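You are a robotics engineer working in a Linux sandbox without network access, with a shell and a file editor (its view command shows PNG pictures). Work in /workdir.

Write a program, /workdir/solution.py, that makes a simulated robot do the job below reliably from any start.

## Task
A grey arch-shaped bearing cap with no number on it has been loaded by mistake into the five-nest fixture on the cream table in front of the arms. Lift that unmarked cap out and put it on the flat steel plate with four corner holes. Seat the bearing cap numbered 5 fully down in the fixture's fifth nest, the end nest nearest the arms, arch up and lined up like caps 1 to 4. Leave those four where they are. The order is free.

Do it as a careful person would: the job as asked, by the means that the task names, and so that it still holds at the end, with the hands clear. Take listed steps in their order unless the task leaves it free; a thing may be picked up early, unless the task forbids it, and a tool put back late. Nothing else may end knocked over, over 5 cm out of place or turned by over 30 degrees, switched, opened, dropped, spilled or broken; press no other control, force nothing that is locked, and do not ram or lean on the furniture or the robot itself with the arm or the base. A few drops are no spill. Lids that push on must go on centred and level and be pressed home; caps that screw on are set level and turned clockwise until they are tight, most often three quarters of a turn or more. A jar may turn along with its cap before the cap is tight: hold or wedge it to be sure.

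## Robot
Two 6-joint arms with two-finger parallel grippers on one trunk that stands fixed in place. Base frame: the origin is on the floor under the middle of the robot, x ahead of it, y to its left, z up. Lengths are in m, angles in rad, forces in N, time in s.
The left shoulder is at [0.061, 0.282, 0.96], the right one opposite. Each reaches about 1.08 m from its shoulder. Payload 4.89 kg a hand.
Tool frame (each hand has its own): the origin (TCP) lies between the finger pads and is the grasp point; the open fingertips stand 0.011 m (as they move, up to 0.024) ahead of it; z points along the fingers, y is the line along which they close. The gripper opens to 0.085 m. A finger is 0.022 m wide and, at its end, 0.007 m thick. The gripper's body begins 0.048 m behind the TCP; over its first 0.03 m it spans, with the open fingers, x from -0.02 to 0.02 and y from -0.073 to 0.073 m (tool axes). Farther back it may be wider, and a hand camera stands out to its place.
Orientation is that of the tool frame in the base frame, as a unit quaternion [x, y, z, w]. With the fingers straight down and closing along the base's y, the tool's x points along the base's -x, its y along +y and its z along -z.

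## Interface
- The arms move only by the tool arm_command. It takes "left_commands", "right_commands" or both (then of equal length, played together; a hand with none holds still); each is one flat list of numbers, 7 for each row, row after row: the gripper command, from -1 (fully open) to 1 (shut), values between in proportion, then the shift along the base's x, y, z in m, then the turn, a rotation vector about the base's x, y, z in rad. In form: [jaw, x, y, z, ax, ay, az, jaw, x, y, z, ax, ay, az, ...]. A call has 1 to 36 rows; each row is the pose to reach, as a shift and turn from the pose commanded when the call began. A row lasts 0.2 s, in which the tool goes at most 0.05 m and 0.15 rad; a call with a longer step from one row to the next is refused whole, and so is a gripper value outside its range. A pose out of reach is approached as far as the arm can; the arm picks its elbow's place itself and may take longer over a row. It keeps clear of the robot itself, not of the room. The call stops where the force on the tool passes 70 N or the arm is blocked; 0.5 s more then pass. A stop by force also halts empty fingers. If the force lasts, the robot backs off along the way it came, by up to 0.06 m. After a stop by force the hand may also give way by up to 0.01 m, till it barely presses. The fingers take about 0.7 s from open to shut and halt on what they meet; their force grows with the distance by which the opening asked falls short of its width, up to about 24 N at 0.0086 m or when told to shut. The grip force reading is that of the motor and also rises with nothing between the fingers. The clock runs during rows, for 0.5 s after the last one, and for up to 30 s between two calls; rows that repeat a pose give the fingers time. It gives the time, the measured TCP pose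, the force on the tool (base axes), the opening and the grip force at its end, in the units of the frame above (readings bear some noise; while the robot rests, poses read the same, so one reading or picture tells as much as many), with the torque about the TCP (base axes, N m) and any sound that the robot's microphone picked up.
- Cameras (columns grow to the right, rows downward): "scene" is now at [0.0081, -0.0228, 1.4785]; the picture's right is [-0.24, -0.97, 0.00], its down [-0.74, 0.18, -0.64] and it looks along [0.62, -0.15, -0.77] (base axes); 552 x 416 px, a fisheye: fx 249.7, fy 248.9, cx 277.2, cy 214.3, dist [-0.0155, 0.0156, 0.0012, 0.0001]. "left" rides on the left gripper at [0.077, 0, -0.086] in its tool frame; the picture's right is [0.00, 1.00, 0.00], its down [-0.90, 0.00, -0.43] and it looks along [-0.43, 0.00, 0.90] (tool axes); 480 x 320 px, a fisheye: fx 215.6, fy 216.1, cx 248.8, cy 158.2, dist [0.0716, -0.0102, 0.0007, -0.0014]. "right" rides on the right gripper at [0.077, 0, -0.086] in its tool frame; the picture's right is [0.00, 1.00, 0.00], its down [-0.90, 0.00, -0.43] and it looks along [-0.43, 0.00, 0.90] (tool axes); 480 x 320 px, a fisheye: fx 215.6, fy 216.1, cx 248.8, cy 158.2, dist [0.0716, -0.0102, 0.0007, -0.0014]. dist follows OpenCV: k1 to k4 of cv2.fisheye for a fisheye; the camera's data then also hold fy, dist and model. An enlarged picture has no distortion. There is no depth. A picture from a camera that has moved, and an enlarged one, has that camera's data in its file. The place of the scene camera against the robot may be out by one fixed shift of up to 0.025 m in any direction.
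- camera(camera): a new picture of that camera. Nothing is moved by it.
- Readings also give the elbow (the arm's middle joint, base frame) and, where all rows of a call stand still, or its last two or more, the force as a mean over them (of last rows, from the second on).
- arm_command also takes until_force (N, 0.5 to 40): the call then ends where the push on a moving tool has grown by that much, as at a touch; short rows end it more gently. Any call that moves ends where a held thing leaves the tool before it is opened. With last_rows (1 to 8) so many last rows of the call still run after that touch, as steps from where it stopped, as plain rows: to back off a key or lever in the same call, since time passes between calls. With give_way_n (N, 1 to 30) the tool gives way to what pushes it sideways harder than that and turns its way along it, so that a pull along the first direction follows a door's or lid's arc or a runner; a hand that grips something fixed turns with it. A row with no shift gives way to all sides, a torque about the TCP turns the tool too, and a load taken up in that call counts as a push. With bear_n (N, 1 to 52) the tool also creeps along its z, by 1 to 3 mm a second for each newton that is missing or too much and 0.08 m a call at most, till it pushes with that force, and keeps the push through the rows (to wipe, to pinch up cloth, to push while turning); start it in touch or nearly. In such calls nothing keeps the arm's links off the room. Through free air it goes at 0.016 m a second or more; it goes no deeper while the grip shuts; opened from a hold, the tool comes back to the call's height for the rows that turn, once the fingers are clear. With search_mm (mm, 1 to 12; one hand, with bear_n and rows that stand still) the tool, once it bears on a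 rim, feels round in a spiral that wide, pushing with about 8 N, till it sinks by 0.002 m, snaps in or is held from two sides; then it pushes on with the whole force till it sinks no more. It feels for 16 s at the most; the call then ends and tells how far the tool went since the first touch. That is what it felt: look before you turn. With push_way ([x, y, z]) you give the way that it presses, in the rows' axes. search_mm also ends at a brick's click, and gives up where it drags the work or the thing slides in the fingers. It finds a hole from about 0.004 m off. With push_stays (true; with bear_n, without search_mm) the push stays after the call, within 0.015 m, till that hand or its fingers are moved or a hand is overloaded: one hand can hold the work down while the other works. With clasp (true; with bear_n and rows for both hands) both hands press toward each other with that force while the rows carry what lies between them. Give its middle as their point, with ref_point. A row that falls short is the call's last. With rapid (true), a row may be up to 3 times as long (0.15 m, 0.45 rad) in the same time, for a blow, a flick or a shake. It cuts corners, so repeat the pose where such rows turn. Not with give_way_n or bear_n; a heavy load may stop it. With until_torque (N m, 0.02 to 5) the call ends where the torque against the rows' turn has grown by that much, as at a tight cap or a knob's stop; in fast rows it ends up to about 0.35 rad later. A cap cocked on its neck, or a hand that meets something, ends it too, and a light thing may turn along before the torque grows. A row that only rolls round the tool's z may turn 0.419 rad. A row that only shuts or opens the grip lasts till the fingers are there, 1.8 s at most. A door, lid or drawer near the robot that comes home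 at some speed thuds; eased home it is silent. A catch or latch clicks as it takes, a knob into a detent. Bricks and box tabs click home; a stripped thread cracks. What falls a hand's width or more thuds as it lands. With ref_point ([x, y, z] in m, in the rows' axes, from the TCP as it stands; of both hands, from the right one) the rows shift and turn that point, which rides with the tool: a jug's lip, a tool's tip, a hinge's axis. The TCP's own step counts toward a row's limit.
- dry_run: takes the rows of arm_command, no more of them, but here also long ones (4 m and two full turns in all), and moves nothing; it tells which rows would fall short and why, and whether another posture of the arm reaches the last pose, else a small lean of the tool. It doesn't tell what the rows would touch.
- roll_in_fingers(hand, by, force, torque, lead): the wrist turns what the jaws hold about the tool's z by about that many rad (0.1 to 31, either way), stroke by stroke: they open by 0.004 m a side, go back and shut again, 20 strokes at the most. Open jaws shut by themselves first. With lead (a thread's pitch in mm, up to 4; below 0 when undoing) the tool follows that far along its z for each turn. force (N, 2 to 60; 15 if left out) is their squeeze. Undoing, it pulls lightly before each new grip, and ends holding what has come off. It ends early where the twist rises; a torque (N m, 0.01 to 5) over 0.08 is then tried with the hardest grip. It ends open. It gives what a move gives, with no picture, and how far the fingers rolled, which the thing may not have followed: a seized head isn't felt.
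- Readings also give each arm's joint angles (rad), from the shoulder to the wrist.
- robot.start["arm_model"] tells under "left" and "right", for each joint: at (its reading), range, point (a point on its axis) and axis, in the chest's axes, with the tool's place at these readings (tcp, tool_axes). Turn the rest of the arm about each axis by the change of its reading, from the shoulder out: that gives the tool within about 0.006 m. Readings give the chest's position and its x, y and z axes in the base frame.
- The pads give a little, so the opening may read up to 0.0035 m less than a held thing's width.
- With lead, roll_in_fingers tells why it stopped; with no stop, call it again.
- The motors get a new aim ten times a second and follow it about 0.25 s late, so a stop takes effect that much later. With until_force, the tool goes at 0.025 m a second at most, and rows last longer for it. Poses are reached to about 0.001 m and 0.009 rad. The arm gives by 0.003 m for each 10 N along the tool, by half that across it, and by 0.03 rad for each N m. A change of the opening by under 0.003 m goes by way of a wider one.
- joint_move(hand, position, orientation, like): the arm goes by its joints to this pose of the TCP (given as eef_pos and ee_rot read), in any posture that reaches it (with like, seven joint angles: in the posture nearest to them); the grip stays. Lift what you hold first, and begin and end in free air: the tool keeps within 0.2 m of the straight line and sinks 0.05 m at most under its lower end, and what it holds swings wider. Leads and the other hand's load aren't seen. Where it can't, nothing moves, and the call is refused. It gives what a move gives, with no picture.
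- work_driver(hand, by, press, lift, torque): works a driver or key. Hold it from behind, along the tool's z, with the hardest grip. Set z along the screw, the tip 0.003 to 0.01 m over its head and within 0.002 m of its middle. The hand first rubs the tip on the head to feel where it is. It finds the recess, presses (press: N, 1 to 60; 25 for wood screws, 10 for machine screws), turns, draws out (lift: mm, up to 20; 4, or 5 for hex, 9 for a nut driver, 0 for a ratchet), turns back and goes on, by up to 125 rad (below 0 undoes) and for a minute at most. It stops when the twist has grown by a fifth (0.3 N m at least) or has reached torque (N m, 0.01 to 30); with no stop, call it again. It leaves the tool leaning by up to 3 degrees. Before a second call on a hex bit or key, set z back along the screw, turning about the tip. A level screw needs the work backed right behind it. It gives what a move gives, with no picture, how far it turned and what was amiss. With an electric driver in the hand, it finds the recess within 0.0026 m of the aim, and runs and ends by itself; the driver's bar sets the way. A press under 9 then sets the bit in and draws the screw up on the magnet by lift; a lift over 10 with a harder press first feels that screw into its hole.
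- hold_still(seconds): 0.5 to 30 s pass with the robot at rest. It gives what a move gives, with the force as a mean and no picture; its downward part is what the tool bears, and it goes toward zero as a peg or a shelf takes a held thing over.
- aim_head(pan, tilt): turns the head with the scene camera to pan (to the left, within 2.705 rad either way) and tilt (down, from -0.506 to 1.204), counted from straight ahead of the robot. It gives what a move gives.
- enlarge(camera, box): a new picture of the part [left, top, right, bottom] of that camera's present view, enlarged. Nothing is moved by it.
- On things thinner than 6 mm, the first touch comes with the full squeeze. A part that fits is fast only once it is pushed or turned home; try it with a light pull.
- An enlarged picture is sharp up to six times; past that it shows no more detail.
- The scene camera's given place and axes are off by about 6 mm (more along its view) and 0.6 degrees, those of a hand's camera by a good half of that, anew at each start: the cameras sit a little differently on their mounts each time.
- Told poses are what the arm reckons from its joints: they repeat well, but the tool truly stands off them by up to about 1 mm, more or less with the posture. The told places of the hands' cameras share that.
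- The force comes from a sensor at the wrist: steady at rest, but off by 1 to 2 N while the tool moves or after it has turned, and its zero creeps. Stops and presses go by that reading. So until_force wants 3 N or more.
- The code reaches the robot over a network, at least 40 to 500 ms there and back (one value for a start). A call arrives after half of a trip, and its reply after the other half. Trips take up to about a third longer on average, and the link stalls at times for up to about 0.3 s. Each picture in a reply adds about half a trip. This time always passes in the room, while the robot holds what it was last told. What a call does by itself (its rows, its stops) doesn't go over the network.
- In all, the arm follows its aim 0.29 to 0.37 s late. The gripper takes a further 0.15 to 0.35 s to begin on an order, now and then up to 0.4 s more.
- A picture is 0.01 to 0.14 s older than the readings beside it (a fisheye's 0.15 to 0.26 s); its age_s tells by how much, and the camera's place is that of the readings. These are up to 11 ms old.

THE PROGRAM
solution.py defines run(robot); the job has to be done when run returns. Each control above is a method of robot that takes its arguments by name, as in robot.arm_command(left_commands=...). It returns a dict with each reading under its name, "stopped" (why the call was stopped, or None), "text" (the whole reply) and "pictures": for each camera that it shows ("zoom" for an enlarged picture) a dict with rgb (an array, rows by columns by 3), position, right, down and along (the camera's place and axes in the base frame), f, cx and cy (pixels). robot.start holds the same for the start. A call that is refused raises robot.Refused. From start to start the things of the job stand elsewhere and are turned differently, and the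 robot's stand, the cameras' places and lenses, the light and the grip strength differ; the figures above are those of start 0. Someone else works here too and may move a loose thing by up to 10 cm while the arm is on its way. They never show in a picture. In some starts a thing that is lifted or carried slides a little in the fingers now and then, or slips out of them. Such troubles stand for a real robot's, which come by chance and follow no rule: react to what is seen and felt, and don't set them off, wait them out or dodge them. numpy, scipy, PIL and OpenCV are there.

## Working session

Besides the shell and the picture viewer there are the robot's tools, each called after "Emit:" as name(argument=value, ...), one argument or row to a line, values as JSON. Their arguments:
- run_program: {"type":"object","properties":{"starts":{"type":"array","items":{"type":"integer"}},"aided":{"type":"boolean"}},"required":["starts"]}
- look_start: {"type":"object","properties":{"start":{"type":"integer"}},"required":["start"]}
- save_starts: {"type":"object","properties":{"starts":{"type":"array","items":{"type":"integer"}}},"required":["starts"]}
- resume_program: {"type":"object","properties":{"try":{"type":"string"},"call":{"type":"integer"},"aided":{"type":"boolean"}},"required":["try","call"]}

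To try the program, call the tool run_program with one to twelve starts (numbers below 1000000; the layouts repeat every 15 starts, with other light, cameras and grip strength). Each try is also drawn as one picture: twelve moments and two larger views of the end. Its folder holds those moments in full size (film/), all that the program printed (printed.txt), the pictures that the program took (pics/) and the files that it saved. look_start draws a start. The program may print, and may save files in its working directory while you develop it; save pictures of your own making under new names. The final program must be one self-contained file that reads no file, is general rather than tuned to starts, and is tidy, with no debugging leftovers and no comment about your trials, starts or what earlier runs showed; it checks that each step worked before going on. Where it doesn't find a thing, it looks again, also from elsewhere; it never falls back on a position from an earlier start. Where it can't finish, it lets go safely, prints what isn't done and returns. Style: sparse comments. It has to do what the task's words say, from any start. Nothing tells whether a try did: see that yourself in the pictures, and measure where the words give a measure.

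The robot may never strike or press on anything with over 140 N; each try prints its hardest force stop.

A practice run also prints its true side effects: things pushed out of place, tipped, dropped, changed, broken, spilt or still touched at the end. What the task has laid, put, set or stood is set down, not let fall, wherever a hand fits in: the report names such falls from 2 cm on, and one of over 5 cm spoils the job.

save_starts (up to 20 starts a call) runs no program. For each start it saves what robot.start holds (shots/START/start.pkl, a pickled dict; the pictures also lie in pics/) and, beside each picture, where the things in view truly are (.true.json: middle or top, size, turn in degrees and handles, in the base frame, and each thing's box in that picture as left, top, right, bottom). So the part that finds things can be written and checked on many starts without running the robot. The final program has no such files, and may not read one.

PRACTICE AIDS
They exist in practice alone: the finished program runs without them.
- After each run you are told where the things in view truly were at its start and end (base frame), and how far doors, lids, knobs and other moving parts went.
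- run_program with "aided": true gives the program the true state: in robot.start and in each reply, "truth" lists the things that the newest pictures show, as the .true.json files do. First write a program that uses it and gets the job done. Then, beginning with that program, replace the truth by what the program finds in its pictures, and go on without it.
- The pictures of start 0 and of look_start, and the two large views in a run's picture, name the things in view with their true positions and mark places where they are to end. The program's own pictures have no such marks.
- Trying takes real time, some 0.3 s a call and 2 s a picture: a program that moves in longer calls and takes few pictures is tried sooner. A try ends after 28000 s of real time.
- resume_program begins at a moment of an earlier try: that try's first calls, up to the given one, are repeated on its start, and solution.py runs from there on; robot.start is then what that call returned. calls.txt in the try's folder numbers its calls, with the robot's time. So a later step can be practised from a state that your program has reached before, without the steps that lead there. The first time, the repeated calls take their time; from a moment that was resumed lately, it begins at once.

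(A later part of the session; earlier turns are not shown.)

```bash
cd /workdir/dev; cat p1_vision.py
```

```text
"""Swaps the unmarked bearing cap in the fifth nest for cap 5, with the left arm."""
import heapq
import itertools
from collections import namedtuple
from functools import lru_cache

import cv2
import numpy as np
from numpy.lib.stride_tricks import sliding_window_view
from numpy.linalg import inv, norm
from scipy.spatial.transform import Rotation

X, Y, Z = np.eye(3)
DEG = np.pi / 180

# Part sizes. A cap's frame lies under its middle: x across, y along, z up.
CAP_HEIGHT, BORE, BOSS_Y, BOSS_HEIGHT = 0.058, 0.0264, 0.0437, 0.0467
NEST_PITCH = 0.093


# Poses are 4 x 4 matrices.

def shift(offset):
    pose = np.eye(4)
    pose[:3, 3] = offset
    return pose


def turn(rotvec):
    pose = np.eye(4)
    pose[:3, :3] = cv2.Rodrigues(np.array(rotvec, float))[0]
    return pose


def apply(pose, points):
    return np.asarray(points) @ pose[:3, :3].T + pose[:3, 3]


def rotvec_of(pose):
    return Rotation.from_matrix(pose[:3, :3]).as_rotvec()


def angle_between(first, second):
    return norm(rotvec_of(inv(first) @ second))


def placed_at(pose, position):
    return shift(position - pose[:3, 3]) @ pose


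def steps_along(poses, length, angle):
    """Poses after the first, on straight lines through the others, in steps of at most that size."""
    for start, end in zip(poses, poses[1:]):
        way, rotvec = (end - start)[:3, 3], rotvec_of(inv(start) @ end)
        count = int(max(norm(way) / length, norm(rotvec) / angle)) + 1
        for share in np.arange(1, count + 1) / count:
            yield shift(share * way) @ start @ turn(share * rotvec)


def unit(vectors):
    return vectors / (norm(vectors, axis=-1, keepdims=True) + 1e-12)


def corners(xs, ys, zs):
    return np.array(list(itertools.product(xs, ys, zs)), float)


# Edge models

class Shape:
    """Points on a part's edges.

    Flanks are lines on round faces, seen only as outlines. Plain lines lie on flat faces, where
    no edge may show. Both come with their face's normal.
    """

    def __init__(self, lines, flanks=(), plain=(), solid=None, spacing=0.003):
        rows = []
        for line, normal in [(line, np.zeros(3)) for line in lines] + list(flanks):
            line = np.asarray(line, float)
            steps = np.diff(line, axis=0)
            ends = np.r_[0, np.cumsum(norm(steps, axis=1))]
            count = max(1, round(ends[-1] / spacing))
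            for at in (np.arange(count) + 0.5) * ends[-1] / count:
                i = np.searchsorted(ends, at) - 1
                rows.append([line[i] + unit(steps[i]) * (at - ends[i]), unit(steps[i]), normal])
        self.points, self.tangents, self.normals = np.array(rows).transpose(1, 0, 2)
        self.middle = (self.points.min(0) + self.points.max(0)) / 2
        self.solid = solid
        self.plain = Shape([], plain, solid=solid) if plain else None

    def seen_from(self, eye, face_on=False):
        rays = unit(eye - self.points)
        across = norm(np.cross(rays, self.tangents), axis=1)
        slant = (rays * self.normals).sum(1)
        seen = np.flatnonzero(slant > 0.4 if face_on else (abs(slant) < 0.13 * across) & (across > 0.3))
        if self.solid:
            depths = np.geomspace(0.002, 0.11, 10)[:, None, None]
            seen = seen[~self.solid(self.points[seen] + depths * rays[seen]).any(0)]
        return self.points[seen], self.tangents[seen]


def arc(middle, radius, first=X, second=Y, span=(0, 360)):
    angles = np.linspace(*span, 25)[:, None] * DEG
    return np.asarray(middle) + radius * (np.cos(angles) * first + np.sin(angles) * second)


def outline(middle, half_x, half_y, radius=0.0):
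    bends = [arc(np.add(middle, [sx * (half_x - radius), sy * (half_y - radius), 0]), radius,
                 span=(90 * i, 90 * i + 90))
             for i, (sx, sy) in enumerate([(1, 1), (-1, 1), (-1, -1), (1, -1)])]
    return np.vstack(bends + [bends[0][:1]])


def inside_cap(points, margin=-0.0002):
    x, y, z = abs(points[..., 0]), abs(points[..., 1]), points[..., 2]
    web = (x < 0.0108 + margin) & (np.hypot(y, z - CAP_HEIGHT + 0.05) < 0.05 + margin)
    boss = np.hypot(np.maximum(x - 0.007, 0), np.maximum(abs(y - BOSS_Y) - 0.007, 0))
    boss = (boss < 0.005 + margin) & (z < BOSS_HEIGHT + margin)
    return (z > -margin) & (np.hypot(y, z) > BORE - margin) & (web | boss)


def cap_edges():
    lines, flanks, plain = [], [], []
    for side in (-1, 1):
        boss = side * BOSS_Y * Y
        lines += [arc(boss + 0.0485 * Z, radius) for radius in (0.0055, 0.0113)]
        lines += [outline(boss + z * Z, 0.0123, 0.0123, 0.005) for z in (0, BOSS_HEIGHT)]
        lines += [arc([side * 0.0108, 0, CAP_HEIGHT - 0.05], 0.05, Y, Z, (52, 128))]
        lines += [arc(side * 0.0116 * X, radius, Y, Z, (3, 177)) for radius in (BORE, 0.033)]
        for normal in arc(np.zeros(3), 1, span=(7.5, 367.5))[:-1]:
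            foot = boss + 0.007 * np.sign(normal) + 0.005 * normal
            flanks.append(([foot, foot + BOSS_HEIGHT * Z], normal))
        plain += [(corners([0.0123 * face], [side * y], heights), face * X) for face in (-1, 1)
                  for y, heights in ((0.022, (0.03, 0.047)), (0.04, (0.005, 0.04)), (0.047, (0.005, 0.04)))]
        plain += [(corners([-0.008, 0.008], [side * y], [0]), -Z) for y in (0.035, 0.052)]
    return lines, flanks, plain


def nest_edges():
    screws = [arc(at, 0.0045) for at in corners([-0.016, 0.016], [-0.0655, 0.0655], [0.021])]
    blocks = [outline(at, 0.006, 0.011)
              for at in corners([-0.02, 0.02], [-0.046, 0.046], [0.015])]
    stops = [outline([0, y, 0.015], 0.026, 0.007) for y in (-0.0655, 0.0655)]
    return screws + blocks + stops + [corners([x], [-0.035, 0.035], [-0.002]) for x in (-0.026, 0.026)]


def fixture_shape():
    offsets = [i * NEST_PITCH * X for i in range(5)]
    lines = [line + at for at in offsets for line in cap_edges()[0] + nest_edges()[:4]]

    def solid(points):
        nearest = np.clip(np.round(points[..., :1] / NEST_PITCH), 0, 4)
        return inside_cap(points - nearest * NEST_PITCH * X)
    return Shape(lines + nest_edges()[4:], solid=solid, spacing=0.005)


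CAP = Shape(*cap_edges(), inside_cap)
ROUGH_CAP = Shape(*cap_edges(), inside_cap, 0.007)
FIXTURE = fixture_shape()
PLATE = Shape([outline(np.zeros(3), 0.075, 0.055, 0.012)]
              + [arc(at, 0.0035) for at in corners([-0.063, 0.063], [-0.043, 0.043], [0])],
              plain=[(corners([-0.055, 0.055], [y], [0]), Z) for y in (-0.045, -0.02, 0.02, 0.045)])


def fingertip(opening):
    """How far the fingertips stand ahead of the TCP."""
    return np.sqrt(0.0575 ** 2 - (opening / 2 - 0.0055) ** 2) - 0.033


def pad_shape(opening):
    tip = fingertip(opening)
    return Shape([corners([0.0112], side * (opening / 2 + np.array([0.0019, 0.0069])),
                          [tip - 0.0388, tip - 0.0048])[[0, 1, 3, 2, 0]] for side in (-1, 1)], spacing=0.001)


def gripper_parts(opening):
    """The gripper as convex blocks of eight corners each, in the tool frame."""
    half, tip = opening / 2, fingertip(opening)
    knuckle = 0.056 + 0.2 * opening
    finger = [(0.011, [(half, tip), (half + 0.007, tip),
                       (half, tip - 0.038), (half + 0.011, tip - 0.038)]),
              (0.014, [(half + 0.002, tip - 0.036), (half + 0.031, tip - 0.044),
                       (knuckle - 0.015, -0.072), (knuckle, -0.072)]),
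              (0.02, [(half + 0.003, tip - 0.038), (half + 0.015, tip - 0.038),
                      (0.009, -0.075), (0.02, -0.075)])]
    parts = [np.array([(x, side * y, z) for x in (-width, width) for y, z in section])
             for side in (-1, 1) for width, section in finger]
    return parts + [corners([-0.016, 0.016], [-0.036, 0.036], [-0.08, -0.055]),
                    corners([-0.035, 0.035], [-0.038, 0.038], [-0.2, -0.08]),
                    corners([-0.058, -0.03], [-0.018, 0.018], [-0.112, -0.068]),
                    corners([0.064, 0.101], [-0.014, 0.014], [-0.116, -0.08])]


# Vision

def edge_field(image):
    """Direction of sharp edges, angle doubled, times a strength from 0 to 1; and the slope."""
    smooth = cv2.GaussianBlur(image, (0, 0), 1.0)
    gx, gy = (cv2.Scharr(smooth, cv2.CV_32F, *order) / 32 for order in ((1, 0), (0, 1)))
    field = np.dstack([(gx * gx - gy * gy).sum(2), (2 * gx * gy).sum(2)]) / 3
    power = np.hypot(field[..., 0], field[..., 1]) + 1e-6
    slope = np.sqrt(power)
    sharp = cv2.morphologyEx(slope, cv2.MORPH_TOPHAT, np.ones((7, 7), np.uint8)) ** 2
    floor = np.maximum((0.003 * smooth.sum(2) + 0.3) ** 2, 4 * np.percentile(power, 35))
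    return (field * (sharp / (sharp + floor) / power)[..., None]).astype(np.float32), slope


def doubled(normals):
    return np.stack([normals[:, 0] ** 2 - normals[:, 1] ** 2, 2 * normals[:, 0] * normals[:, 1]], 1)


def rarity(directions):
    """Weights that let each edge direction count alike, so that parallel lines match nothing."""
    return 1 / ((np.maximum(directions @ directions.T, 0) ** 6).sum(1) + 2)


def sample(image, pixels):
    return cv2.remap(image, pixels.astype(np.float32), None, cv2.INTER_LINEAR,
                     borderMode=cv2.BORDER_REPLICATE)


def camera_pose(picture):
    pose = shift(picture["position"])
    axes = np.column_stack([picture["right"], picture["down"], picture["along"]])
    pose[:3, :3] = Rotation.from_matrix(axes).as_matrix()
    return pose


def project(lens, camera, points):
    local = (points - camera[:3, 3]) @ camera[:3, :3]
    if lens.get("model") == "fisheye":
        radius = norm(local[..., :2], axis=-1) + 1e-12
        angle = np.arctan2(radius, local[..., 2])
        scale = angle * np.polyval([*lens["dist"][::-1], 1], angle ** 2) / radius
    else:
        scale = 1 / np.maximum(local[..., 2], 0.005)
    focal = [lens["f"], lens.get("fy", lens["f"])]
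    return local[..., :2] * scale[..., None] * focal + [lens["cx"], lens["cy"]]


def zoom_box(lens, camera, point, radius):
    size = np.array(np.shape(lens["rgb"])[1::-1])
    half = min(lens["f"] * np.arctan(radius / norm(point - camera[:3, 3])), size.min() / 2 - 2)
    middle = np.clip(project(lens, camera, point), half + 1, size - half - 1)
    return [int(value) for value in (*(middle - int(half)), *(middle + int(half)))]


class View:
    """A picture's edges. Roofs are boxes, each with its pose, whose tops hide what lies lower."""

    def __init__(self, picture, correction=np.eye(4), roofs=()):
        self.picture, self.roofs = picture, [(inv(pose), np.reshape(box, (3, 2)).T) for pose, box in roofs]
        self.pose = camera_pose(picture) @ correction
        self.eye = self.pose[:3, 3]
        self.image = np.asarray(picture["rgb"], np.float32)
        self.field, self.slope = edge_field(self.image)
        self.clear = np.zeros(self.slope.shape, np.uint8)
        self.clear[3:-3, 3:-3] = 1

    def project(self, points):
        return project(self.picture, self.pose, points)

    def frames(self, points):
        pixels = self.project(points)
        return ((pixels > 0) & (pixels < self.clear.shape[::-1])).all(-1)

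    def cover(self, block):
        points = (block[:, None] + block[None]).reshape(-1, 3) / 2
        hull = cv2.convexHull(self.project(points).round().astype(np.int32))
        cv2.fillConvexPoly(self.clear, hull, 0)
        cv2.polylines(self.clear, [hull], True, 0, 3)

    def shows(self, points):
        shown = sample(self.clear, self.project(points)[None])[0] > 0
        for frame, (low, high) in self.roofs:
            local = apply(frame, points)
            rays, depths = apply(frame, self.eye) - local, high[2] - local[:, 2]
            hits = local + rays * (depths / rays[:, 2])[:, None]
            shown &= (depths < 0.008) | ((hits < low) | (hits > high))[:, :2].any(1)
        return shown

    def match(self, shape, pose, slack):
        """Pairs the shape's edges with the picture's: d(offset)/d(pose), offset, weight, direction."""
        points, tangents = shape.seen_from(apply(inv(pose), self.eye))
        shown = self.shows(apply(pose, points))
        if not shown.any():
            return np.zeros((0, 6)), np.zeros(0), np.zeros(0), np.zeros((0, 2))
        points, tangents = points[shown], tangents[shown]
        pixels = self.project(apply(pose, points))
        motion = (self.project(apply(pose, points[:, None] + 1e-5 * np.eye(3)))
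                  - pixels[:, None]) / 1e-5
        normals = unit(np.einsum("na,nab->nb", tangents, motion))[:, ::-1] * [1, -1]
        across = np.einsum("nab,nb->na", motion, normals)
        scale = np.median(norm(across, axis=1))
        sigma = max(slack * scale, 0.9)
        steps = np.arange(-np.ceil(5 * sigma), np.ceil(5 * sigma) + 1) / 2
        probes = pixels[:, None] + steps[:, None] * normals[:, None]
        before, slope, after = (sample(self.slope, probes + d * normals[:, None]) for d in (-1, 0, 1))
        crest = np.clip(1 - abs(after - before) / np.maximum(2 * slope - before - after, 1e-9) / 2, 0, 1)
        aligned = np.einsum("nsc,nc->ns", sample(self.field, probes), doubled(normals))
        votes = crest * np.maximum(aligned, 0) ** 2 * np.exp(-0.5 * (steps / sigma) ** 2) / 2
        total = votes.sum(1)
        offsets = votes @ steps / (total + 1e-9) / scale
        rows = np.hstack([across, np.cross(points, across)]) / scale
        return rows, offsets, np.minimum(2 * total, 1), doubled(normals)

    def support(self, shape, pose):
        """How well the picture bears the pose out, from 0 to 1."""
        _, _, found, directions = self.match(shape, pose, 0.0003)
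        shares = rarity(directions)
        score = shares @ found / max(shares.sum(), 3.5)
        if shape.plain:
            points = apply(pose, shape.plain.seen_from(apply(inv(pose), self.eye), face_on=True)[0])
            if len(points):
                edges, shown = sample(self.field, self.project(points)[None])[0], self.shows(points)
                score *= 1 - (edges ** 2).sum(1) @ shown / (shown.sum() + 5)
        return float(score)


FREE = np.array([0.03, 0.03, 0.03, 0.6, 0.6, 0.6])
LEVEL = np.array([0.03, 0.03, 0.03, 1e-6, 1e-6, 0.6])
ON_MOUNT = np.array([0.03, 0.03, 0.03, 0.002, 0.002, 0.02])


def fit(views, shape, pose, freedom, slack=0.0015, rounds=14):
    """Draws the shape onto the pictures' edges. Gives the support and the pose."""
    for width in np.geomspace(slack, 0.0003, rounds):
        matches = zip(*(view.match(shape, pose, width) for view in views))
        rows, offsets, weights, _ = map(np.concatenate, matches)
        weighted = rows.T * weights
        step = np.linalg.solve(weighted @ rows + np.diag((0.01 / freedom) ** 2), weighted @ offsets)
        pose = pose @ shift(1.5 * step[:3]) @ turn(1.5 * step[3:])
    return np.mean([view.support(shape, pose) for view in views]), pose


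def best_fit(views, shape, poses, freedom, slack=0.002):
    """The best of the fits from these poses, jolted until it gets no better."""
    jolts = np.diag([0.004, 0.004, 0.007, 0.12, 0.12, 0.08])[freedom >= 0.03]
    best = 0, None
    for _ in range(5):
        fits = [fit(views, shape, pose, freedom, slack) for pose in poses]
        last, best = best, max([best, *fits], key=lambda item: item[0])
        if best[0] < last[0] + 0.01:
            break
        poses = [best[1] @ shift(shape.middle + jolt[:3]) @ turn(jolt[3:]) @ shift(-shape.middle)
                 for jolt in (np.zeros(6), *jolts, *-jolts)]
    return best


def scan(view, shape, stances, spots, reach, cell):
    """Slides the shape in each stance about each spot. Gives likely poses, best first."""
    slide = int(reach / cell)
    size = int(1.5 * norm(shape.points - shape.middle, axis=1).max() / cell)
    ticks = np.arange(-slide - size, slide + size + 1, 0.5) * cell
    found = []
    for spot in spots:
        level = spot + ticks[None, :, None] * X + ticks[:, None, None] * Y
        field = edge_field(sample(view.image, view.project(level)))[0]
        field *= sample(view.clear, view.project(level))[..., None]
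        field = cv2.GaussianBlur(field, (0, 0), 1.6)[::2, ::2]
        field -= 0.7 * cv2.GaussianBlur(field, (0, 0), 4)
        windows = sliding_window_view(field.transpose(2, 0, 1).copy(), (2 * slide + 1,) * 2, (1, 2))
        for stance in stances:
            pose = shift(spot) @ stance @ shift(-shape.middle)
            points, tangents = shape.seen_from(apply(inv(pose), view.eye))
            rays = apply(pose, np.stack([points, points + 1e-4 * tangents])) - view.eye
            flat = (view.eye - spot)[:2] + rays[..., :2] * (spot[2] - view.eye[2]) / rays[..., 2:]
            columns, rows = np.clip((flat[0] / cell).round().astype(int) + size, 0, 2 * size).T
            directions = -doubled(unit(flat[1] - flat[0]))
            shares = np.sqrt(rarity(directions))
            wanted = (directions.T * shares / shares.sum() ** 0.6).astype(np.float32)
            scores = np.tensordot(wanted, windows[:, rows, columns], 2)
            row, column = np.unravel_index(scores.argmax(), scores.shape)
            stride = cell * (1 - stance[2, 3] / (view.eye[2] - spot[2]))
            offset = stride * np.array([column - slide, row - slide, 0])
            found.append((scores.max(), shift(offset) @ pose))
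    return [pose for _, pose in sorted(found, key=lambda item: -item[0])]


def distinct(poses, count):
    """The first poses that differ from each other; a half turn about z is no difference."""
    kept, keys = [], np.zeros((0, 15))
    for pose in poses:
        key = np.r_[pose[:3, 3], 0.02 * pose[:3, 2], 0.03 * np.outer(pose[:3, 1], pose[:3, 1]).ravel()]
        if not (norm((keys - key) * np.r_[1, 1, 0.3, np.ones(12)], axis=1) < 0.009).any():
            kept.append(pose)
            keys = np.vstack([keys, key])
        if len(kept) == count:
            break
    return kept


def yaws(limit, step):
    return [turn(angle * DEG * Z) for angle in np.arange(-limit, limit, step)]


def resting(shape, turns):
    """Stances in which the turned shape rests on a floor SCAN_HEIGHT under the scanned level."""
    return [shift((-apply(rotation, shape.points - shape.middle)[:, 2].min() - SCAN_HEIGHT) * Z) @ rotation
            for rotation in turns]


SCAN_HEIGHT = 0.02
STANDING = resting(ROUGH_CAP, yaws(90, 4))
FALLEN = resting(ROUGH_CAP, [yaw @ turn(pitch * DEG * X) @ turn(roll * DEG * Y) for yaw in yaws(90, 7)
                             for pitch in (-14, 0, 14) for roll in range(-180, 180, 15)])
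```

```bash
cd /workdir/dev; cat p2_motion.py
```

```text
# Motion. Boxes are given as x, y and z from and to.

CAP_BOXES = [(-0.012, 0.012, *sorted([side * inner, side * outer]), low, high) for side in (-1, 1)
             for inner, outer, low, high in ((0, 0.015, 0.024, CAP_HEIGHT), (0.015, BORE, 0.016, 0.056),
                                             (BORE, 0.056, 0, 0.0485))]
PLATE_BOX = (-0.075, 0.075, -0.055, 0.055, -0.012, 0)

# The work cell, from the floor of the fifth nest. A trench lies between the rail and the nests.
RAIL_FRONT, RAIL_BACK, RAIL_TOP, TABLE_TOP = -0.2475, -0.1275, 0.038, -0.022
RAIL_MIDDLE, TRENCH_MIDDLE = (RAIL_FRONT + RAIL_BACK) / 2, -0.072
CELL = [
    (RAIL_FRONT, RAIL_BACK, -0.72, 0.28, -0.1, RAIL_TOP),
    (-0.29, RAIL_BACK, -0.72, 0.28, -0.5, TABLE_TOP),
    (-0.1075, 0.6, -0.27, 0.28, -0.1, TABLE_TOP),
    (-0.26, -0.115, 0.41, 0.6, -1, 1),                      # gantry post
    (-0.026, 0.026, -0.072, 0.072, -0.1, 0),                # fifth nest
    *[(x, x + 0.012, y, y + 0.037, -0.1, 0.018) for x in (-0.026, 0.014) for y in (-0.072, 0.035)],
    *[(-0.026, 0.026, y, y + 0.014, -0.1, 0.02) for y in (-0.072, 0.058)],
    (0.067, 0.4, -0.072, 0.072, -0.1, 0.02),                # other nests and their caps
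    (0.081, 0.4, -0.056, 0.056, -0.1, CAP_HEIGHT),
    (-0.05, 0.45, -0.145, -0.088, -0.1, -0.016),            # air clamps and manifold
    (-0.03, 0.45, -0.2, -0.088, -0.1, 0.075),
    (-0.015, 0.45, -0.138, -0.086, -0.1, 0.21),
    (-0.075, 0.45, -0.21, -0.185, -0.1, 0.01),
    (-0.078, -0.063, -0.19, -0.08, -0.1, -0.006),           # air hose
    (-0.0815, -0.072, -0.08, 0.19, -0.1, -0.008),
    (-0.05, 0.45, 0.087, 0.14, -0.1, -0.016),               # sensor bars
    (-0.035, 0.45, 0.1, 0.13, -0.1, 0.02),
    (-0.008, 0.45, 0.1, 0.13, -0.1, 0.05),
    (-0.08, 0.45, 0.19, 0.28, -0.1, 0.06),
]
MARGIN, NEAR, SAG, MAX_OPENING = 0.007, 0.005, 0.012, 0.085
LINK_RADII = (0.085, 0.06, 0.055, 0.042)
UPWARD = Z + np.array([0 * X, -0.25 * X, 0.3 * X, 0.7 * X, 0.4 * Y, -0.4 * Y])

# A tool pose in the cap's frame, the opening, how far the cap may pivot between the pads, a cost.
Grip = namedtuple("Grip", "pose width swing cost")


def grips_at(tip, closing, along, width, swing, cost):
    for across in (closing, -closing):
        pose = shift(tip - fingertip(width) * along)
        pose[:3, :3] = np.column_stack([np.cross(across, along), across, along])
        yield Grip(pose, width, swing * DEG, cost)


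def cap_grips():
    """Grips across the web, over the arch's crown and across one leg."""
    for lean, depth in itertools.product(range(-70, 71, 14), (0.019, 0.011, 0.003)):
        along = apply(turn(lean * DEG * X), -Z)
        yield from grips_at(0.0455 * Z + depth * along, X, along, 0.024, 7, 0.8 - 40 * depth)
    for lean, side, depth in itertools.product(range(-28, 29, 14), (-1, 1), (0.0095, 0.007, 0.003)):
        along = apply(turn(lean * DEG * Z), side * X)
        yield from grips_at(0.041 * Z + depth * along, Z, along, 0.033, 10, 3.5 + abs(lean) / 20 - 150 * depth)
    for lean, y, depth in itertools.product(range(-126, 127, 7), (-0.0405, 0.0405), (0.009, 0.005, 0.001)):
        along = apply(turn(lean * DEG * Y), Z)
        # The inner pad's corner reaches half way up the bore.
        tip = [depth * np.sign(lean), y, 0.013 - 0.011 * abs(along[0]) + 0.02 * min(along[2], 0)]
        yield from grips_at(tip, Y, along, 0.032, 35, 4.9 + abs(abs(lean) - 95) / 60 - 100 * depth * abs(along[0]))


GRIPS = list(cap_grips())


@lru_cache(32)
def hand_points(opening):
    grid = corners(*[np.linspace(0, 1, 5)] * 3)
    grid = grid[(abs(grid - 0.5) == 0.5).any(1)]
    weights = (1 - abs(grid[:, None] - corners(*[(0, 1)] * 3))).prod(2)
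    return np.vstack([weights @ part for part in gripper_parts(opening)])


class Chain:
    """The arm's kinematics, in the posture that it starts in."""

    def __init__(self, start, hand):
        model = start["arm_model"][hand]
        self.chest, self.tool = shift(start["chest position"]), shift(model["tcp"])
        self.chest[:3, :3] = np.transpose(start["chest axes"])
        self.tool[:3, :3] = np.transpose(model["tool_axes"])
        self.points, self.axes = np.array(model["point"]), np.array(model["axis"])
        self.rest = self.angles = np.array(model["at"])
        low, high = np.transpose(model["range"])
        self.low, self.high, self.roll_limit = low + 0.13, high - 0.13, high[6] - 0.1
        self.low[5:], self.high[6] = (0.4, -np.inf), np.inf

    def forward(self, angles):
        pose, points, axes = self.chest, [], []
        for point, axis, angle in zip(self.points, self.axes, angles - self.rest):
            points.append(apply(pose, point))
            axes.append(pose[:3, :3] @ axis)
            pose = pose @ shift(point) @ turn(angle * axis) @ shift(-point)
        return pose @ self.tool, np.array(points), np.array(axes)

    def solve(self, target):
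        """The joints' angles and places for a tool pose, or None if it is out of reach."""
        angles = self.angles
        for _ in range(25):
            tool, points, axes = self.forward(angles)
            error = np.r_[(target - tool)[:3, 3], 0.3 * rotvec_of(target @ inv(tool))]
            if norm(error) < 0.0005:
                self.angles = np.r_[angles[:6], (angles[6] + np.pi) % (2 * np.pi) - np.pi]
                return (self.angles, points) if abs(self.angles[6]) < self.roll_limit else None
            slopes = np.hstack([np.cross(axes, tool[:3, 3] - points), 0.3 * axes])
            step = np.linalg.solve(slopes @ slopes.T + 1e-4 * np.eye(7), slopes @ error)
            angles = np.clip(angles + step / max(1, 2 * abs(step).max()), self.low, self.high)
        return None


class Boxes:
    def __init__(self, boxes):
        spans = np.array([box for _, box in boxes]).reshape(-1, 3, 2)
        self.frames = inv([pose @ shift(middle) for (pose, _), middle in zip(boxes, spans.mean(2))])
        self.halves = np.diff(spans).astype(np.float32) / 2

    def gaps(self, points):
        local = (self.frames[:, :3, :3] @ points.T + self.frames[:, :3, 3:]).astype(np.float32)
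        return (abs(local) - self.halves).max(1).min(0)


class Space:
    """Where the arm can go among boxes, with that opening and with a cap in that grip.

    A pose is free if it keeps MARGIN from the boxes and lies above the given level. A loose
    load is given room to slide down and to pivot between the pads.
    """

    def __init__(self, chain, boxes, level, opening, grip):
        self.chain, self.boxes, self.level, self.loaded = chain, boxes, level, grip is not None
        self.hand, self.load, self.loose_load = hand_points(opening), np.zeros((0, 3)), np.zeros((0, 3))
        if grip:
            self.load, pivot = apply(inv(grip.pose), ROUGH_CAP.points[::2]), (fingertip(opening) - 0.01) * Z
            self.loose_load = np.vstack([apply(turn(way * grip.swing * Y), self.load - pivot) + pivot
                                         for way in (-1, 0, 1)])

    def gap(self, tool, loose=False):
        load = apply(tool, self.loose_load) - SAG * Z if loose else apply(tool, self.load)
        return self.boxes.gaps(np.vstack([apply(tool, self.hand), load])).min()

    def allows(self, tool, margin=NEAR, loose=True):
        solution = self.gap(tool, loose) > margin and self.chain.solve(tool)
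        if not solution:
            return False
        joints = np.vstack([solution[1][3:], apply(tool, -0.17 * Z)])
        links = np.linspace(joints[:-1], joints[1:], 6).reshape(-1, 3)
        return (self.boxes.gaps(links) > np.tile(LINK_RADII, 6) + margin).all()

    def way_out(self, tool, directions=UPWARD, least=0.0):
        """The nearest free pose on a straight line out of a tight place, or None."""
        gap = np.clip(self.gap(tool), -0.01, 0.002) - 0.001
        for gain, direction in itertools.product((0.15, 0), directions):
            for distance in np.arange(0.004, 0.15, 0.004):
                pose = shift(distance * unit(direction)) @ tool
                if not self.allows(pose, min(gap + gain * distance, NEAR), False):
                    break
                if distance > least and pose[2, 3] > self.level and self.allows(pose, MARGIN):
                    return pose
        return None

    def way_off(self, tool):
        """The free pose to which the open fingers go straight from a grip, or None."""
        closing, directions = tool[:3, 1], np.vstack([UPWARD[:4] - 0.3 * tool[:3, 2], -tool[:3, 2]])
        return self.way_out(tool, directions - np.outer(directions @ closing, closing), 0.042)

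    def passable(self, start, end):
        poses = list(steps_along([start, end], 0.008, 0.08))
        return all(self.allows(pose) for first in (3, 1, 2, 0) for pose in poses[first::4])

    def route(self, start, goal):
        """A short path between free poses, or None. A load goes sideways as near the robot as it can."""
        ends = [self.chain.solve(start), self.chain.solve(goal)]
        stances = [start, goal]
        if all(ends) and abs(ends[0][0][6] - ends[1][0][6]) > 2:
            stances.append(self.chain.forward((ends[0][0] + ends[1][0]) / 2)[0])
        low, high = np.sort([start[:3, 3], goal[:3, 3]], 0)
        places = corners(np.r_[np.linspace(low[0], high[0], 4), low[0] + np.array([0.008, 0.018, -0.025])],
                         np.linspace(low[1], high[1], 3), high[2] + np.array([0, 0.014, 0.03, 0.06, 0.11]))
        poses = np.array([start, goal] + [placed_at(stance, place) for stance in stances for place in places])
        x, y, _ = poses[:, :3, 3].T
        lengths = norm(poses[:, None, :3, 3] - poses[:, :3, 3], axis=2) + 0.003
        costs = lengths + 15 * self.loaded * abs(y[:, None] - y) * abs(x[:, None] + x - 2 * low[0])
        queue, closed, checks = [(0, 0, [0])], set(), 0
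        while queue and checks < 2500:
            _, spent, path = heapq.heappop(queue)
            last = path[-1]
            if last in closed:
                continue
            checks += 1
            if last and not self.allows(poses[last]):
                closed.add(last)
            elif not last or self.passable(*poses[path[-2:]]):
                if last == 1:
                    return list(poses[path[1:]])
                closed.add(last)
                for i, cost in enumerate(spent + costs[last]):
                    heapq.heappush(queue, (cost + 1.3 * lengths[i, 1], cost, path + [i]))
        return None


class Trouble(Exception):
    """A step did not work."""


class NotFound(Trouble):
    """A thing was looked for everywhere in vain."""


class Arm:
    def __init__(self, robot, hand):
        self.robot, self.hand, self.reading, self.opening = robot, hand, robot.start, MAX_OPENING

    @property
    def pose(self):
        rotation = Rotation.from_quat(self.reading[self.hand + "_ee_rot"])
        return shift(self.reading[self.hand + "_eef_pos"]) @ turn(rotation.as_rotvec())

    @property
    def width(self):
        return self.reading[self.hand + "_width"]

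    @property
    def force(self):
        return self.reading[self.hand + "_force"]

    def move(self, path, speed=0.15, **options):
        """Goes through the poses. Tells whether it got to the last one without a stop."""
        poses = list(steps_along([self.pose, *path], 0.2 * speed, 0.12)) + [path[-1]]
        for first in range(0, len(poses), 24):
            start, jaw = self.pose, 1 - 2 * self.opening / MAX_OPENING
            rows = [float(value) for pose in poses[first:first + 24]
                    for value in (jaw, *(pose - start)[:3, 3], *rotvec_of(pose @ inv(start)))]
            self.reading = self.robot.arm_command(**{self.hand + "_commands": rows}, **options)
            if self.reading["stopped"] or "out of reach" in self.reading["text"]:
                return False
        return True

    def creep(self, pose, force):
        """Moves slowly and stops at a touch."""
        return self.move([pose], 0.024, until_force=force)

    def set_opening(self, opening):
        if abs(opening - self.width) > 0.002:
            self.opening = min(opening, MAX_OPENING)
            self.move([self.pose])
```

```bash
cd /workdir/dev; head -c 29000 p3_job.py
```

```text
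# The job

GLIMPSED, SEEN, SURELY_SEEN = 0.28, 0.45, 0.6
LOOKING_DOWN = turn(np.pi * Y)
UPRIGHT = LOOKING_DOWN @ turn(-90 * DEG * Z)
SKEWS = [np.eye(4)] + [turn(way * DEG * axis) for way in (-8, 8) for axis in (X, Z)]

Picking = namedtuple("Picking", "cost grip opening approach tool lifted")
Placing = namedtuple("Placing", "cost target above")


class Thing:
    def __init__(self, name, boxes, shape, rough_shape, freedom, stances):
        self.name, self.boxes, self.shape, self.rough_shape = name, boxes, shape, rough_shape
        self.freedom, self.stances = freedom, stances
        self.pose, self.views, self.dropped, self.tried, self.nudges = None, [], False, [], 0

    @property
    def middle(self):
        return apply(self.pose, self.shape.middle)


class Job:
    def __init__(self, robot):
        self.robot, self.arm, self.chain = robot, Arm(robot, "left"), Chain(robot.start, "left")
        self.lens = robot.start["pictures"]["left"]
        self.mount, self.correction = inv(self.arm.pose) @ camera_pose(self.lens), np.eye(4)
        self.home = placed_at(LOOKING_DOWN @ inv(self.mount), [0.42, 0.3, 1.22])
        self.unmarked, self.five = (Thing(name, CAP_BOXES, CAP, ROUGH_CAP, FREE, (STANDING, FALLEN))
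                                    for name in ("the unmarked cap", "cap 5"))
        self.plate = Thing("the plate", [PLATE_BOX], PLATE, PLATE, LEVEL, (resting(PLATE, yaws(90, 4)),))
        self.things = self.unmarked, self.five, self.plate
        self.fixture = self.held = self.grip = None

    # Moving

    def boxes(self, *ignored):
        things = [thing for thing in self.things if thing.pose is not None and thing not in (*ignored, self.held)]
        return Boxes([(self.fixture, box) for box in CELL]
                     + [(thing.pose, box) for thing in things for box in thing.boxes])

    def space(self, opening, grip=None, ignored=None):
        return Space(self.chain, self.boxes(ignored), self.fixture[2, 3] + RAIL_TOP + 0.025, opening, grip)

    def check_hold(self):
        if self.held:
            cap = self.held
            cap.pose = self.arm.pose @ inv(self.grip.pose)
            if self.arm.width < 0.015:
                cap.pose, cap.dropped, self.held, self.grip = shift(-0.04 * Z) @ cap.pose, True, None, None
                raise Trouble(f"{cap.name} slipped out of the fingers")

    def check_move(self, arrived):
        self.check_hold()
        if not arrived:
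            raise Trouble("the arm was stopped on its way")

    def travel(self, goals, opening=None):
        """Goes to the first pose that it has a way to and gives its index. An empty hand takes that opening."""
        tool, opening = self.arm.pose, self.arm.width if self.held or opening is None else opening
        space, at_goal = self.space(min(opening, self.arm.width), self.grip), self.space(opening, self.grip)
        if not space.allows(tool):
            free = self.space(self.arm.width, self.grip).way_out(tool, [*UPWARD, -tool[:3, 2]], 0.006)
            self.check_move(self.arm.creep(shift([-0.008, 0, 0.02]) @ tool if free is None else free, 20))
        for index, goal in enumerate(goals):
            path = at_goal.allows(goal) and space.route(self.arm.pose, goal)
            if path:
                if not self.held and opening < self.arm.width:
                    self.arm.set_opening(opening)
                self.check_move(self.arm.move(path))
                if not self.held:
                    self.arm.set_opening(opening)
                return index
        raise Trouble("the hand has no free way")

    # Looking

    def picture(self, point, radius):
        box = zoom_box(self.lens, self.arm.pose @ self.mount, point, radius)
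        picture = self.robot.enlarge(camera="left", box=box)["pictures"]["zoom"]
        return picture, camera_pose(picture) @ inv(self.mount)

    def look(self, point, radius):
        picture, tool = self.picture(point, radius)
        roofs = [(self.fixture, CELL[0]), (self.plate.pose, PLATE_BOX)] if self.plate.views else []
        view = View(picture, self.correction, roofs)
        for part in gripper_parts(self.arm.width)[:7]:
            view.cover(apply(tool, part))
        return view

    def look_from_above(self, point, height=0.21, aside=0.04):
        """Looks from off the upright, toward the trench, so that a cap's face shows."""
        inward = (apply(self.fixture, RAIL_MIDDLE * X) - point) * [1, 1, 0]
        aside *= X * np.sign(TRENCH_MIDDLE - apply(inv(self.fixture), point)[0])
        goals = []
        for share, aim, rise in itertools.product((0, 0.15, 0.3, 0.6, 1), (1, 0.5, 0), (0, 0.04, 0.08)):
            eye = point + share * inward + (height + rise) * Z + (1 - share) * aside
            goals.append(shift(eye) @ turn(aim * np.cross(Z, unit(eye - point))) @ LOOKING_DOWN @ inv(self.mount))
        self.travel(goals, MAX_OPENING)
        return self.look(point, 0.55 * height)

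    def find_fixture(self):
        """Looks for the row of caps with the head, then with the hand. Gives the hand's view."""
        for y in (0.1, -0.15, 0.3, 0.15):
            point = np.array([0.95, y, 1.0])
            self.robot.aim_head(pan=float(np.arctan2(y, point[0])), tilt=0.55)
            lens = self.robot.camera(camera="scene")["pictures"]["scene"]
            box = zoom_box(lens, camera_pose(lens), point, 0.33)
            view = View(self.robot.enlarge(camera="scene", box=box)["pictures"]["zoom"])
            spots = point + corners((-0.05, 0.1, 0.25), (-0.15, 0, 0.15), (-0.06, -0.02, 0.02))
            poses = distinct(scan(view, FIXTURE, yaws(24, 2), spots, 0.08, 0.004), 8)
            support, self.fixture = best_fit([view], FIXTURE, poses, LEVEL, 0.004)
            note('head', support, self.fixture)
            if support < 0.3:
                continue
            front = apply(self.fixture, [TRENCH_MIDDLE, -0.03, 0])
            self.travel([placed_at(self.home, front + [x, 0.02, 0.23]) for x in (-0.04, -0.08, -0.15)], 0.06)
            self.calibrate()
            self.arm.set_opening(MAX_OPENING)
            view = self.look(front, 0.21)
            spots = apply(self.fixture, FIXTURE.middle) + corners([0], [0], np.arange(-0.06, 0.07, 0.015))
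            stances = [placed_at(self.fixture, np.zeros(3)) @ yaw for yaw in yaws(4, 2)]
            poses = distinct(scan(view, FIXTURE, stances, spots, 0.11, 0.003), 8)
            support, pose = best_fit([view], FIXTURE, poses, LEVEL, 0.003)
            note('hand', support, pose)
            if support > 0.3:
                self.fixture = pose
                return view
            self.travel([self.home])
        self.fixture = None
        raise Trouble("the fixture was not found")

    def calibrate(self):
        """Finds how the hand camera sits on its mount from where it sees the finger pads."""
        picture, tool = self.picture(self.arm.pose[:3, 3], 0.065)
        camera = camera_pose(picture)
        offsets = corners((-0.005, 0, 0.005), (-0.005, 0, 0.005), (-0.008, 0, 0.008)) @ camera[:3, :3].T
        support, seen = best_fit([View(picture)], pad_shape(self.arm.width),
                                 [shift(offset) @ tool for offset in offsets], ON_MOUNT)
        if support > 0.1:
            self.correction = inv(camera) @ tool @ inv(seen) @ camera
        note('pads', support, self.correction)

    def possible(self, thing, poses):
        """Leaves out the poses in which a cap would be inside something else."""
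        boxes = self.boxes(thing, self.plate)
        core = np.vstack([corners([0], (-BOSS_Y, BOSS_Y), (0.012, 0.035)), 0.045 * Z])
        return (pose for pose in poses if thing is self.plate or boxes.gaps(apply(pose, core)).min() > 0)

    def confirm(self, thing, views, pose=None, least=SEEN):
        """Tells whether all views show the thing about there, and if so takes its pose from them."""
        support, pose = best_fit(views, thing.shape, [thing.pose if pose is None else pose], thing.freedom)
        note('confirm', thing.name, support and [view.support(thing.shape, pose) for view in views], pose)
        if support < least or min(view.support(thing.shape, pose) for view in views) < GLIMPSED:
            return False
        if thing is not self.plate and not any(view.frames(apply(pose, CAP.points)).all() for view in views):
            return False
        if pose[2, 2] > np.cos(5 * DEG):
            level = fit(views, thing.shape, pose @ turn(np.cross(Z, pose[2, :3])), LEVEL)
            pose = level[1] if level[0] > support - 0.04 else pose
        for pose in self.possible(thing, [pose]):
            thing.pose, thing.views = pose, views
            return True
        return False

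    def search(self, thing, view, stances):
        floors = ((RAIL_MIDDLE, RAIL_TOP + 0.006), (TRENCH_MIDDLE, TABLE_TOP), (0.01, 0.01))
        spots = apply(self.fixture, [(x, y, z + SCAN_HEIGHT) for x, z in floors
                                     for y in np.arange(-0.45, 0.3, 0.1)])
        poses = scan(view, thing.rough_shape, stances, spots[view.frames(spots)], 0.06, 0.002)
        poses = poses if thing.pose is None else [thing.pose, *poses]
        poses = [fit([view], thing.shape, pose, thing.freedom, 0.002)[1]
                 for pose in distinct(self.possible(thing, poses), 25)]
        support, pose = best_fit([view], thing.shape, self.possible(thing, poses), thing.freedom)
        note('search', thing.name, len(stances), support, pose)
        if support < SEEN:
            return False
        views = [view]
        if support < SURELY_SEEN or pose[2, 2] < 0.99 or not view.frames(apply(pose, thing.shape.points)).all():
            views.append(self.look_from_above(apply(pose, thing.shape.middle)))
        return self.confirm(thing, views, pose)

    def locate(self, thing):
        """Looks where the thing last was, and then all along the rail and the trench."""
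        looks = [(point, 0.31) for point in apply(self.fixture, corners([RAIL_BACK], (-0.06, -0.22, 0.1, -0.36), [0]))]
        looks.insert(1, (apply(self.fixture, [RAIL_BACK + 0.02, 0, 0]), 0.21, 0.09))
        if thing.pose is not None:
            if self.confirm(thing, [self.look_from_above(thing.middle)], least=SURELY_SEEN):
                return
            looks.insert(0, (np.r_[thing.middle[:2], self.fixture[2, 3]], 0.31))
        for look in looks:
            view = self.look_from_above(*look)
            for other in self.things:
                if other is not thing and other.views and view.frames(other.middle):
                    self.confirm(other, [view], least=SURELY_SEEN)
            if any(self.search(thing, view, stances) for stances in thing.stances):
                return
        raise NotFound(f"{thing.name} was not found")

    def look_in_hand(self):
        """Finds how the cap has slid between the pads."""
        cap, tool = self.held, self.arm.pose
        view = self.look(cap.middle, 0.095)
        closing = abs(self.grip.pose[:3, 1])
        freedom = np.r_[0.0305 - 0.03 * closing, 0.005 + 0.6 * closing]
        stances = [turn(angle * DEG * tool[:3, 1]) @ placed_at(cap.pose, np.zeros(3))
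                   for angle in range(-60, 61, 5)]
        spots = cap.middle + corners([0], [0], np.arange(-0.03, 0.007, 0.003))
        poses = distinct(scan(view, ROUGH_CAP, stances, spots, 0.014, 0.001), 6)
        support, pose = best_fit([view], CAP, poses + [cap.pose], freedom, 0.001)
        note('in hand', support, inv(cap.pose) @ pose)
        if support > SEEN:
            cap.pose, self.grip = pose, self.grip._replace(pose=inv(pose) @ tool)
        view.cover(apply(cap.pose, corners((-0.012, 0.012), (-0.056, 0.056), (0, CAP_HEIGHT))))
        return view

    # Planning

    def goals(self, cap):
        if cap is self.five:
            return [self.fixture]
        # The cap is longer than the plate is wide: askew, both feet stand wholly on it.
        return [shift(-0.015 * X) @ self.plate.pose @ turn(yaw * DEG * Z) for yaw in (-36, 36, -60, 60, 90)]

    def is_home(self, cap):
        if cap is self.five:
            offset, leeway = inv(self.fixture) @ cap.pose, (0.005, 0.006, 0.004)
        else:
            offset, leeway = inv(self.plate.pose) @ cap.pose, (0.035, 0.02, 0.008)
        note('home?', cap.name, offset)
        return not cap.dropped and (abs(offset[:3, 3]) < leeway).all() and offset[2, 2] > np.cos(4 * DEG)

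    def targets(self, cap):
        """Where to set the cap, each with its cost: its goal, or the rail for a new grip."""
        local = inv(self.fixture) @ cap.pose
        targets = [(0.3 * i, goal) for i, goal in enumerate(self.goals(cap))]
        if self.held or local[2, 2] < 0.99 or local[2, 3] < RAIL_TOP - 0.005:
            rests = [(10, RAIL_MIDDLE, 0, 0), (11, RAIL_FRONT + 0.026, 0, 0), (11.5, RAIL_FRONT + 0.02, 0, 0),
                     (20, RAIL_MIDDLE - 0.03, 0.016, 90), (20.3, RAIL_MIDDLE + 0.03, 0.016, -90)]
            targets += [(cost + abs(y), self.fixture @ shift([x, y, RAIL_TOP + z]) @ turn(tilt * DEG * Y))
                        for cost, x, z, tilt in rests for y in (-0.27, -0.2, -0.14, -0.06, 0.03, 0.16)]
        return [(cost, pose @ turn(flip * Z)) for cost, pose in targets for flip in (0, np.pi)]

    def placings(self, cap, grip):
        """Yields the ways to set the cap down from that grip, best first."""
        hand, loaded = self.space(grip.width + 0.012, None, cap), self.space(grip.width, grip, cap)
        options = [(cost + 0.2 * angle_between(cap.pose, target), target)
                   for cost, target in self.targets(cap) if (target @ grip.pose)[2, 2] < 0.05]
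        for cost, target in sorted(options, key=lambda item: item[0]):
            tool = target @ grip.pose
            if hand.allows(tool, 0.001) and loaded.gap(tool) > -0.002:
                above = loaded.way_out(tool, [Z])
                if above is not None and hand.way_off(tool) is not None:
                    yield Placing(cost, target, above)

    def pickings(self, cap, skews=SKEWS):
        """Yields the ways to take the cap, best first. Skewed fingers turn it as they shut."""
        options, hands = [], lru_cache(self.space)
        for grip, skew in itertools.product(GRIPS, skews):
            tips = shift((fingertip(grip.width) - 0.01) * Z)
            tool = cap.pose @ grip.pose @ tips @ skew @ inv(tips)
            misses = sum(norm(tool - tried) < 0.3 and norm((tool - tried)[:, 3]) < 0.005 for tried in cap.tried)
            cost = grip.cost + 0.5 * angle_between(self.home, tool) + 1.5 * (skew is not SKEWS[0]) + misses
            options += [(cost - 20 * play, grip, play, tool) for play in (0.028, 0.016, 0.008) if tool[2, 2] < -0.3]
        for cost, grip, play, tool in sorted(options, key=lambda item: item[0]):
            hand = hands(grip.width + play)
            approach = hand.way_off(tool) if hand.allows(tool, play / 10) else None
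            lifted = None if approach is None else self.space(grip.width, grip, cap).way_out(tool)
            if lifted is not None:
                yield Picking(cost, grip, grip.width + play, approach, tool, lifted)

    def choose_picking(self, cap):
        """The best way to take the cap after which it can also be set down, or None."""
        least, best, seen = np.inf, None, set()
        for picking in self.pickings(cap):
            grip = picking.grip
            if picking.cost > least - 0.5 or (best and picking.cost > best.cost + 1.7):
                break
            if id(grip) not in seen:
                seen.add(id(grip))
                loaded = self.space(grip.width, grip, cap)
                for placing in itertools.islice(self.placings(cap, grip), 3):
                    if picking.cost + placing.cost < least and loaded.route(picking.lifted, placing.above):
                        least, best = picking.cost + placing.cost, picking
        note('grip', least, best and (best.grip.width, best.grip.pose, best.opening))
        return best

    def choose_draw(self, cap):
        """A short slide toward more room; each time in the trench another."""
        x, y, _ = apply(inv(self.fixture), cap.middle)
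        if x < RAIL_BACK:
            return np.clip([RAIL_MIDDLE - x, np.copysign(0.16, y) - y, 0], -0.026, 0.026)
        across, along = np.copysign(0.026, TRENCH_MIDDLE - x) * X, np.clip(-y / 2, -0.04, 0.04) * Y
        cap.nudges += 1
        return (-across, across + along, across, np.copysign(0.04, -y) * Y)[cap.nudges % 4]

    # Handling

    def pick(self, cap):
        for closer_look in (True, False):
            picking = self.choose_picking(cap)
            if picking is None:
                if not self.uncover(cap):
                    self.nudge(cap)
                raise Trouble(f"the fingers have no room round {cap.name}")
            self.travel([picking.approach], picking.opening)
            if closer_look and not self.confirm(cap, cap.views + [self.look(cap.middle, 0.085)]):
                raise Trouble(f"{cap.name} is no longer where it was")
        if self.arm.creep(picking.tool, 8):
            self.arm.set_opening(0)
            if abs(self.arm.width - picking.grip.width) < 0.006:
                self.held, self.grip, cap.nudges = cap, picking.grip, 0
                return
            self.arm.set_opening(picking.opening)
        cap.tried.append(picking.tool)
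        self.arm.creep(picking.approach, 20)
        raise Trouble(f"the fingers did not get hold of {cap.name}")

    def hover(self, cap):
        """Carries the cap over the best place that it has a way to."""
        placings = list(itertools.islice(self.placings(cap, self.grip), 4))
        return placings[self.travel([placing.above for placing in placings])]

    def put(self, cap):
        placing = self.hover(cap)
        view = self.look_in_hand()
        if cap is self.unmarked and placing.cost < 10 and not self.confirm(self.plate, [view]):
            self.locate(self.plate)
        cost, target, _ = self.hover(cap)
        weight = self.arm.force[2]
        touched = not self.arm.creep(shift(-0.01 * Z) @ target @ self.grip.pose, 10)
        touched = touched or self.arm.force[2] > weight + 6
        self.check_hold()
        note('touch', touched, cost, inv(target) @ cap.pose)
        highest = target[2, 3] + (0.004 if cost < 20 else 0.012)
        if cap.pose[2, 3] > highest:
            self.look_in_hand()
        if not touched or cap.pose[2, 3] > highest:
            raise Trouble(f"{cap.name} did not come down on its place")
        self.release(cap)

    def release(self, cap):
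        tool, width = self.arm.pose, self.arm.width
        self.held, self.grip, cap.dropped = None, None, False
        self.arm.set_opening(width + (0.026 if self.space(width + 0.026).gap(tool) > 0.004 else 0.012))
        free = self.space(self.arm.width).way_off(tool)
        self.check_move(self.arm.creep(tool @ shift(-0.04 * Z) if free is None else free, 12))

    def uncover(self, cap):
        """Pushes the plate's edge back to the rail if the cap has fallen under it. Tells whether it did."""
        edge = apply(self.plate.pose, [PLATE_BOX[1] * np.sign(self.plate.pose[0, 0]), 0, -0.009])
        overhang = apply(inv(self.fixture), edge)[0] - RAIL_BACK
        if overhang < 0.006 or (abs(cap.middle - edge + 0.04 * Z) > (0.03, 0.09, 0.025)).any():
            return False
        space = self.space(0)
        for y in (0, -0.015, 0.015):
            tool = placed_at(UPRIGHT, edge + [0.014, y, 0]) @ shift(-fingertip(0) * Z)
            above = space.way_out(tool, [Z], 0.02) if space.allows(tool, 0.001) else None
            if above is not None:
                note('uncover', overhang, y)
                self.travel([above], 0)
                if self.arm.creep(tool, 5):
                    self.arm.creep(shift(-(overhang + 0.009) * X) @ tool, 30)
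                    push = shift(min(self.arm.pose[0, 3] - tool[0, 3] + 0.007, 0) * X)
                    for thing in [thing for thing in self.things if norm(thing.middle - self.plate.middle) < 0.06]:
                        thing.pose = push @ thing.pose
                self.arm.creep(above, 20)
                return True
        return False

    def nudge(self, cap):
        """Slides the cap out of a tight place, under the shut fingertips."""
        draw = self.choose_draw(cap)
        leading = np.copysign(BOSS_Y, draw @ cap.pose[:3, 1])
        spots = [([0, y, 0.0485], Z) for y in (leading, -leading)] + [(CAP_HEIGHT * Z, Z)]
        spots += [([0.012 * side, 0, 0.036], side * X) for side in (-1, 1)]
        spots += [([0, 0.056 * side, 0.025], side * Y) for side in (-1, 1)]
        spots += [([0, BOSS_Y * side, 0], -Z) for side in (-1, 1)]
        space = self.space(0, None, cap)
        for (spot, normal), edge, lean, roll in itertools.product(spots, (0, 0.006, 0.011), (0, -13, -25), (0, 12, -12)):
            stance = turn(roll * DEG * Y) @ turn(lean * DEG * X) @ UPRIGHT
            tool = placed_at(stance, apply(cap.pose, spot) + edge * unit(draw)) @ shift(-fingertip(0) * Z)
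            stroke = (shift(share * draw) @ tool for share in np.linspace(0, 1, 6))
            if cap.pose[2, :3] @ normal < 0.6 or not all(space.allows(pose, 0.001) for pose in stroke):
                continue
            above = space.way_out(tool, [-tool[:3, 2]], 0.035)
            if above is not None:
                note('nudge', spot, edge, lean, roll, draw)
                self.travel([above], 0)
                self.arm.creep(tool @ shift(0.01 * Z), 5)
                self.arm.move([shift(draw) @ self.arm.pose], 0.02, bear_n=10)
                self.arm.creep(shift(draw) @ above, 20)
                return

    def let_go(self):
        """Sets a held cap down on whatever lies under it."""
        if self.held:
            self.arm.creep(shift(-0.15 * Z) @ self.arm.pose, 10)
            self.check_hold()
            self.release(self.held)

    def bring_home(self, cap):
        """Gives None once the cap is seen at its goal, else what went wrong last."""
        problem, patience, puts = "it did not stay in its place", 30, 0
        while patience > 0:
            patience -= 1
            try:
                if not self.held or puts == 3:
                    self.let_go()
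                    self.locate(cap)
                    near = cap is self.unmarked and norm(cap.middle - self.plate.middle) < 0.08
                    if near and not self.confirm(self.plate, cap.views[-1:]):
                        self.locate(self.plate)
                    if self.is_home(cap):
                        return None
                    self.pick(cap)
                    puts = 0
                puts += 1
                self.put(cap)
            except (Trouble, self.robot.Refused) as trouble:
                problem = str(trouble)
                patience -= 12 * isinstance(trouble, NotFound)
                note('TROUBLE', problem)
        self.let_go()
        return problem

    def survey(self):
        other = Arm(self.robot, "right")
        other.move([placed_at(other.pose, [0.36, -0.3, 1.25])])
        self.check_move(self.arm.move([self.home]))
        view = self.find_fixture()
        self.unmarked.pose = self.fixture
        self.locate(self.unmarked)
        if norm((self.unmarked.pose - self.fixture)[:3, 3]) < 0.015:
            self.fixture = placed_at(self.fixture, self.unmarked.pose[:3, 3])
        for thing in (self.plate, self.five):
            if not self.search(thing, view, thing.stances[0]):
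                self.locate(thing)


def run(robot):
    job = Job(robot)
    undone = {job.unmarked: "not begun", job.five: "not begun"}
    try:
        job.survey()
        for cap in (job.unmarked, job.five, job.unmarked):
            undone[cap] = job.bring_home(cap)
        job.travel([job.home])
    except (Trouble, robot.Refused) as trouble:
        print(f"Stopped: {trouble}.")
    for cap, place in ((job.unmarked, "on the plate"), (job.five, "in the fifth nest")):
        if undone[cap]:
            print(f"Not done: {cap.name} is not {place} ({undone[cap]}).")
```

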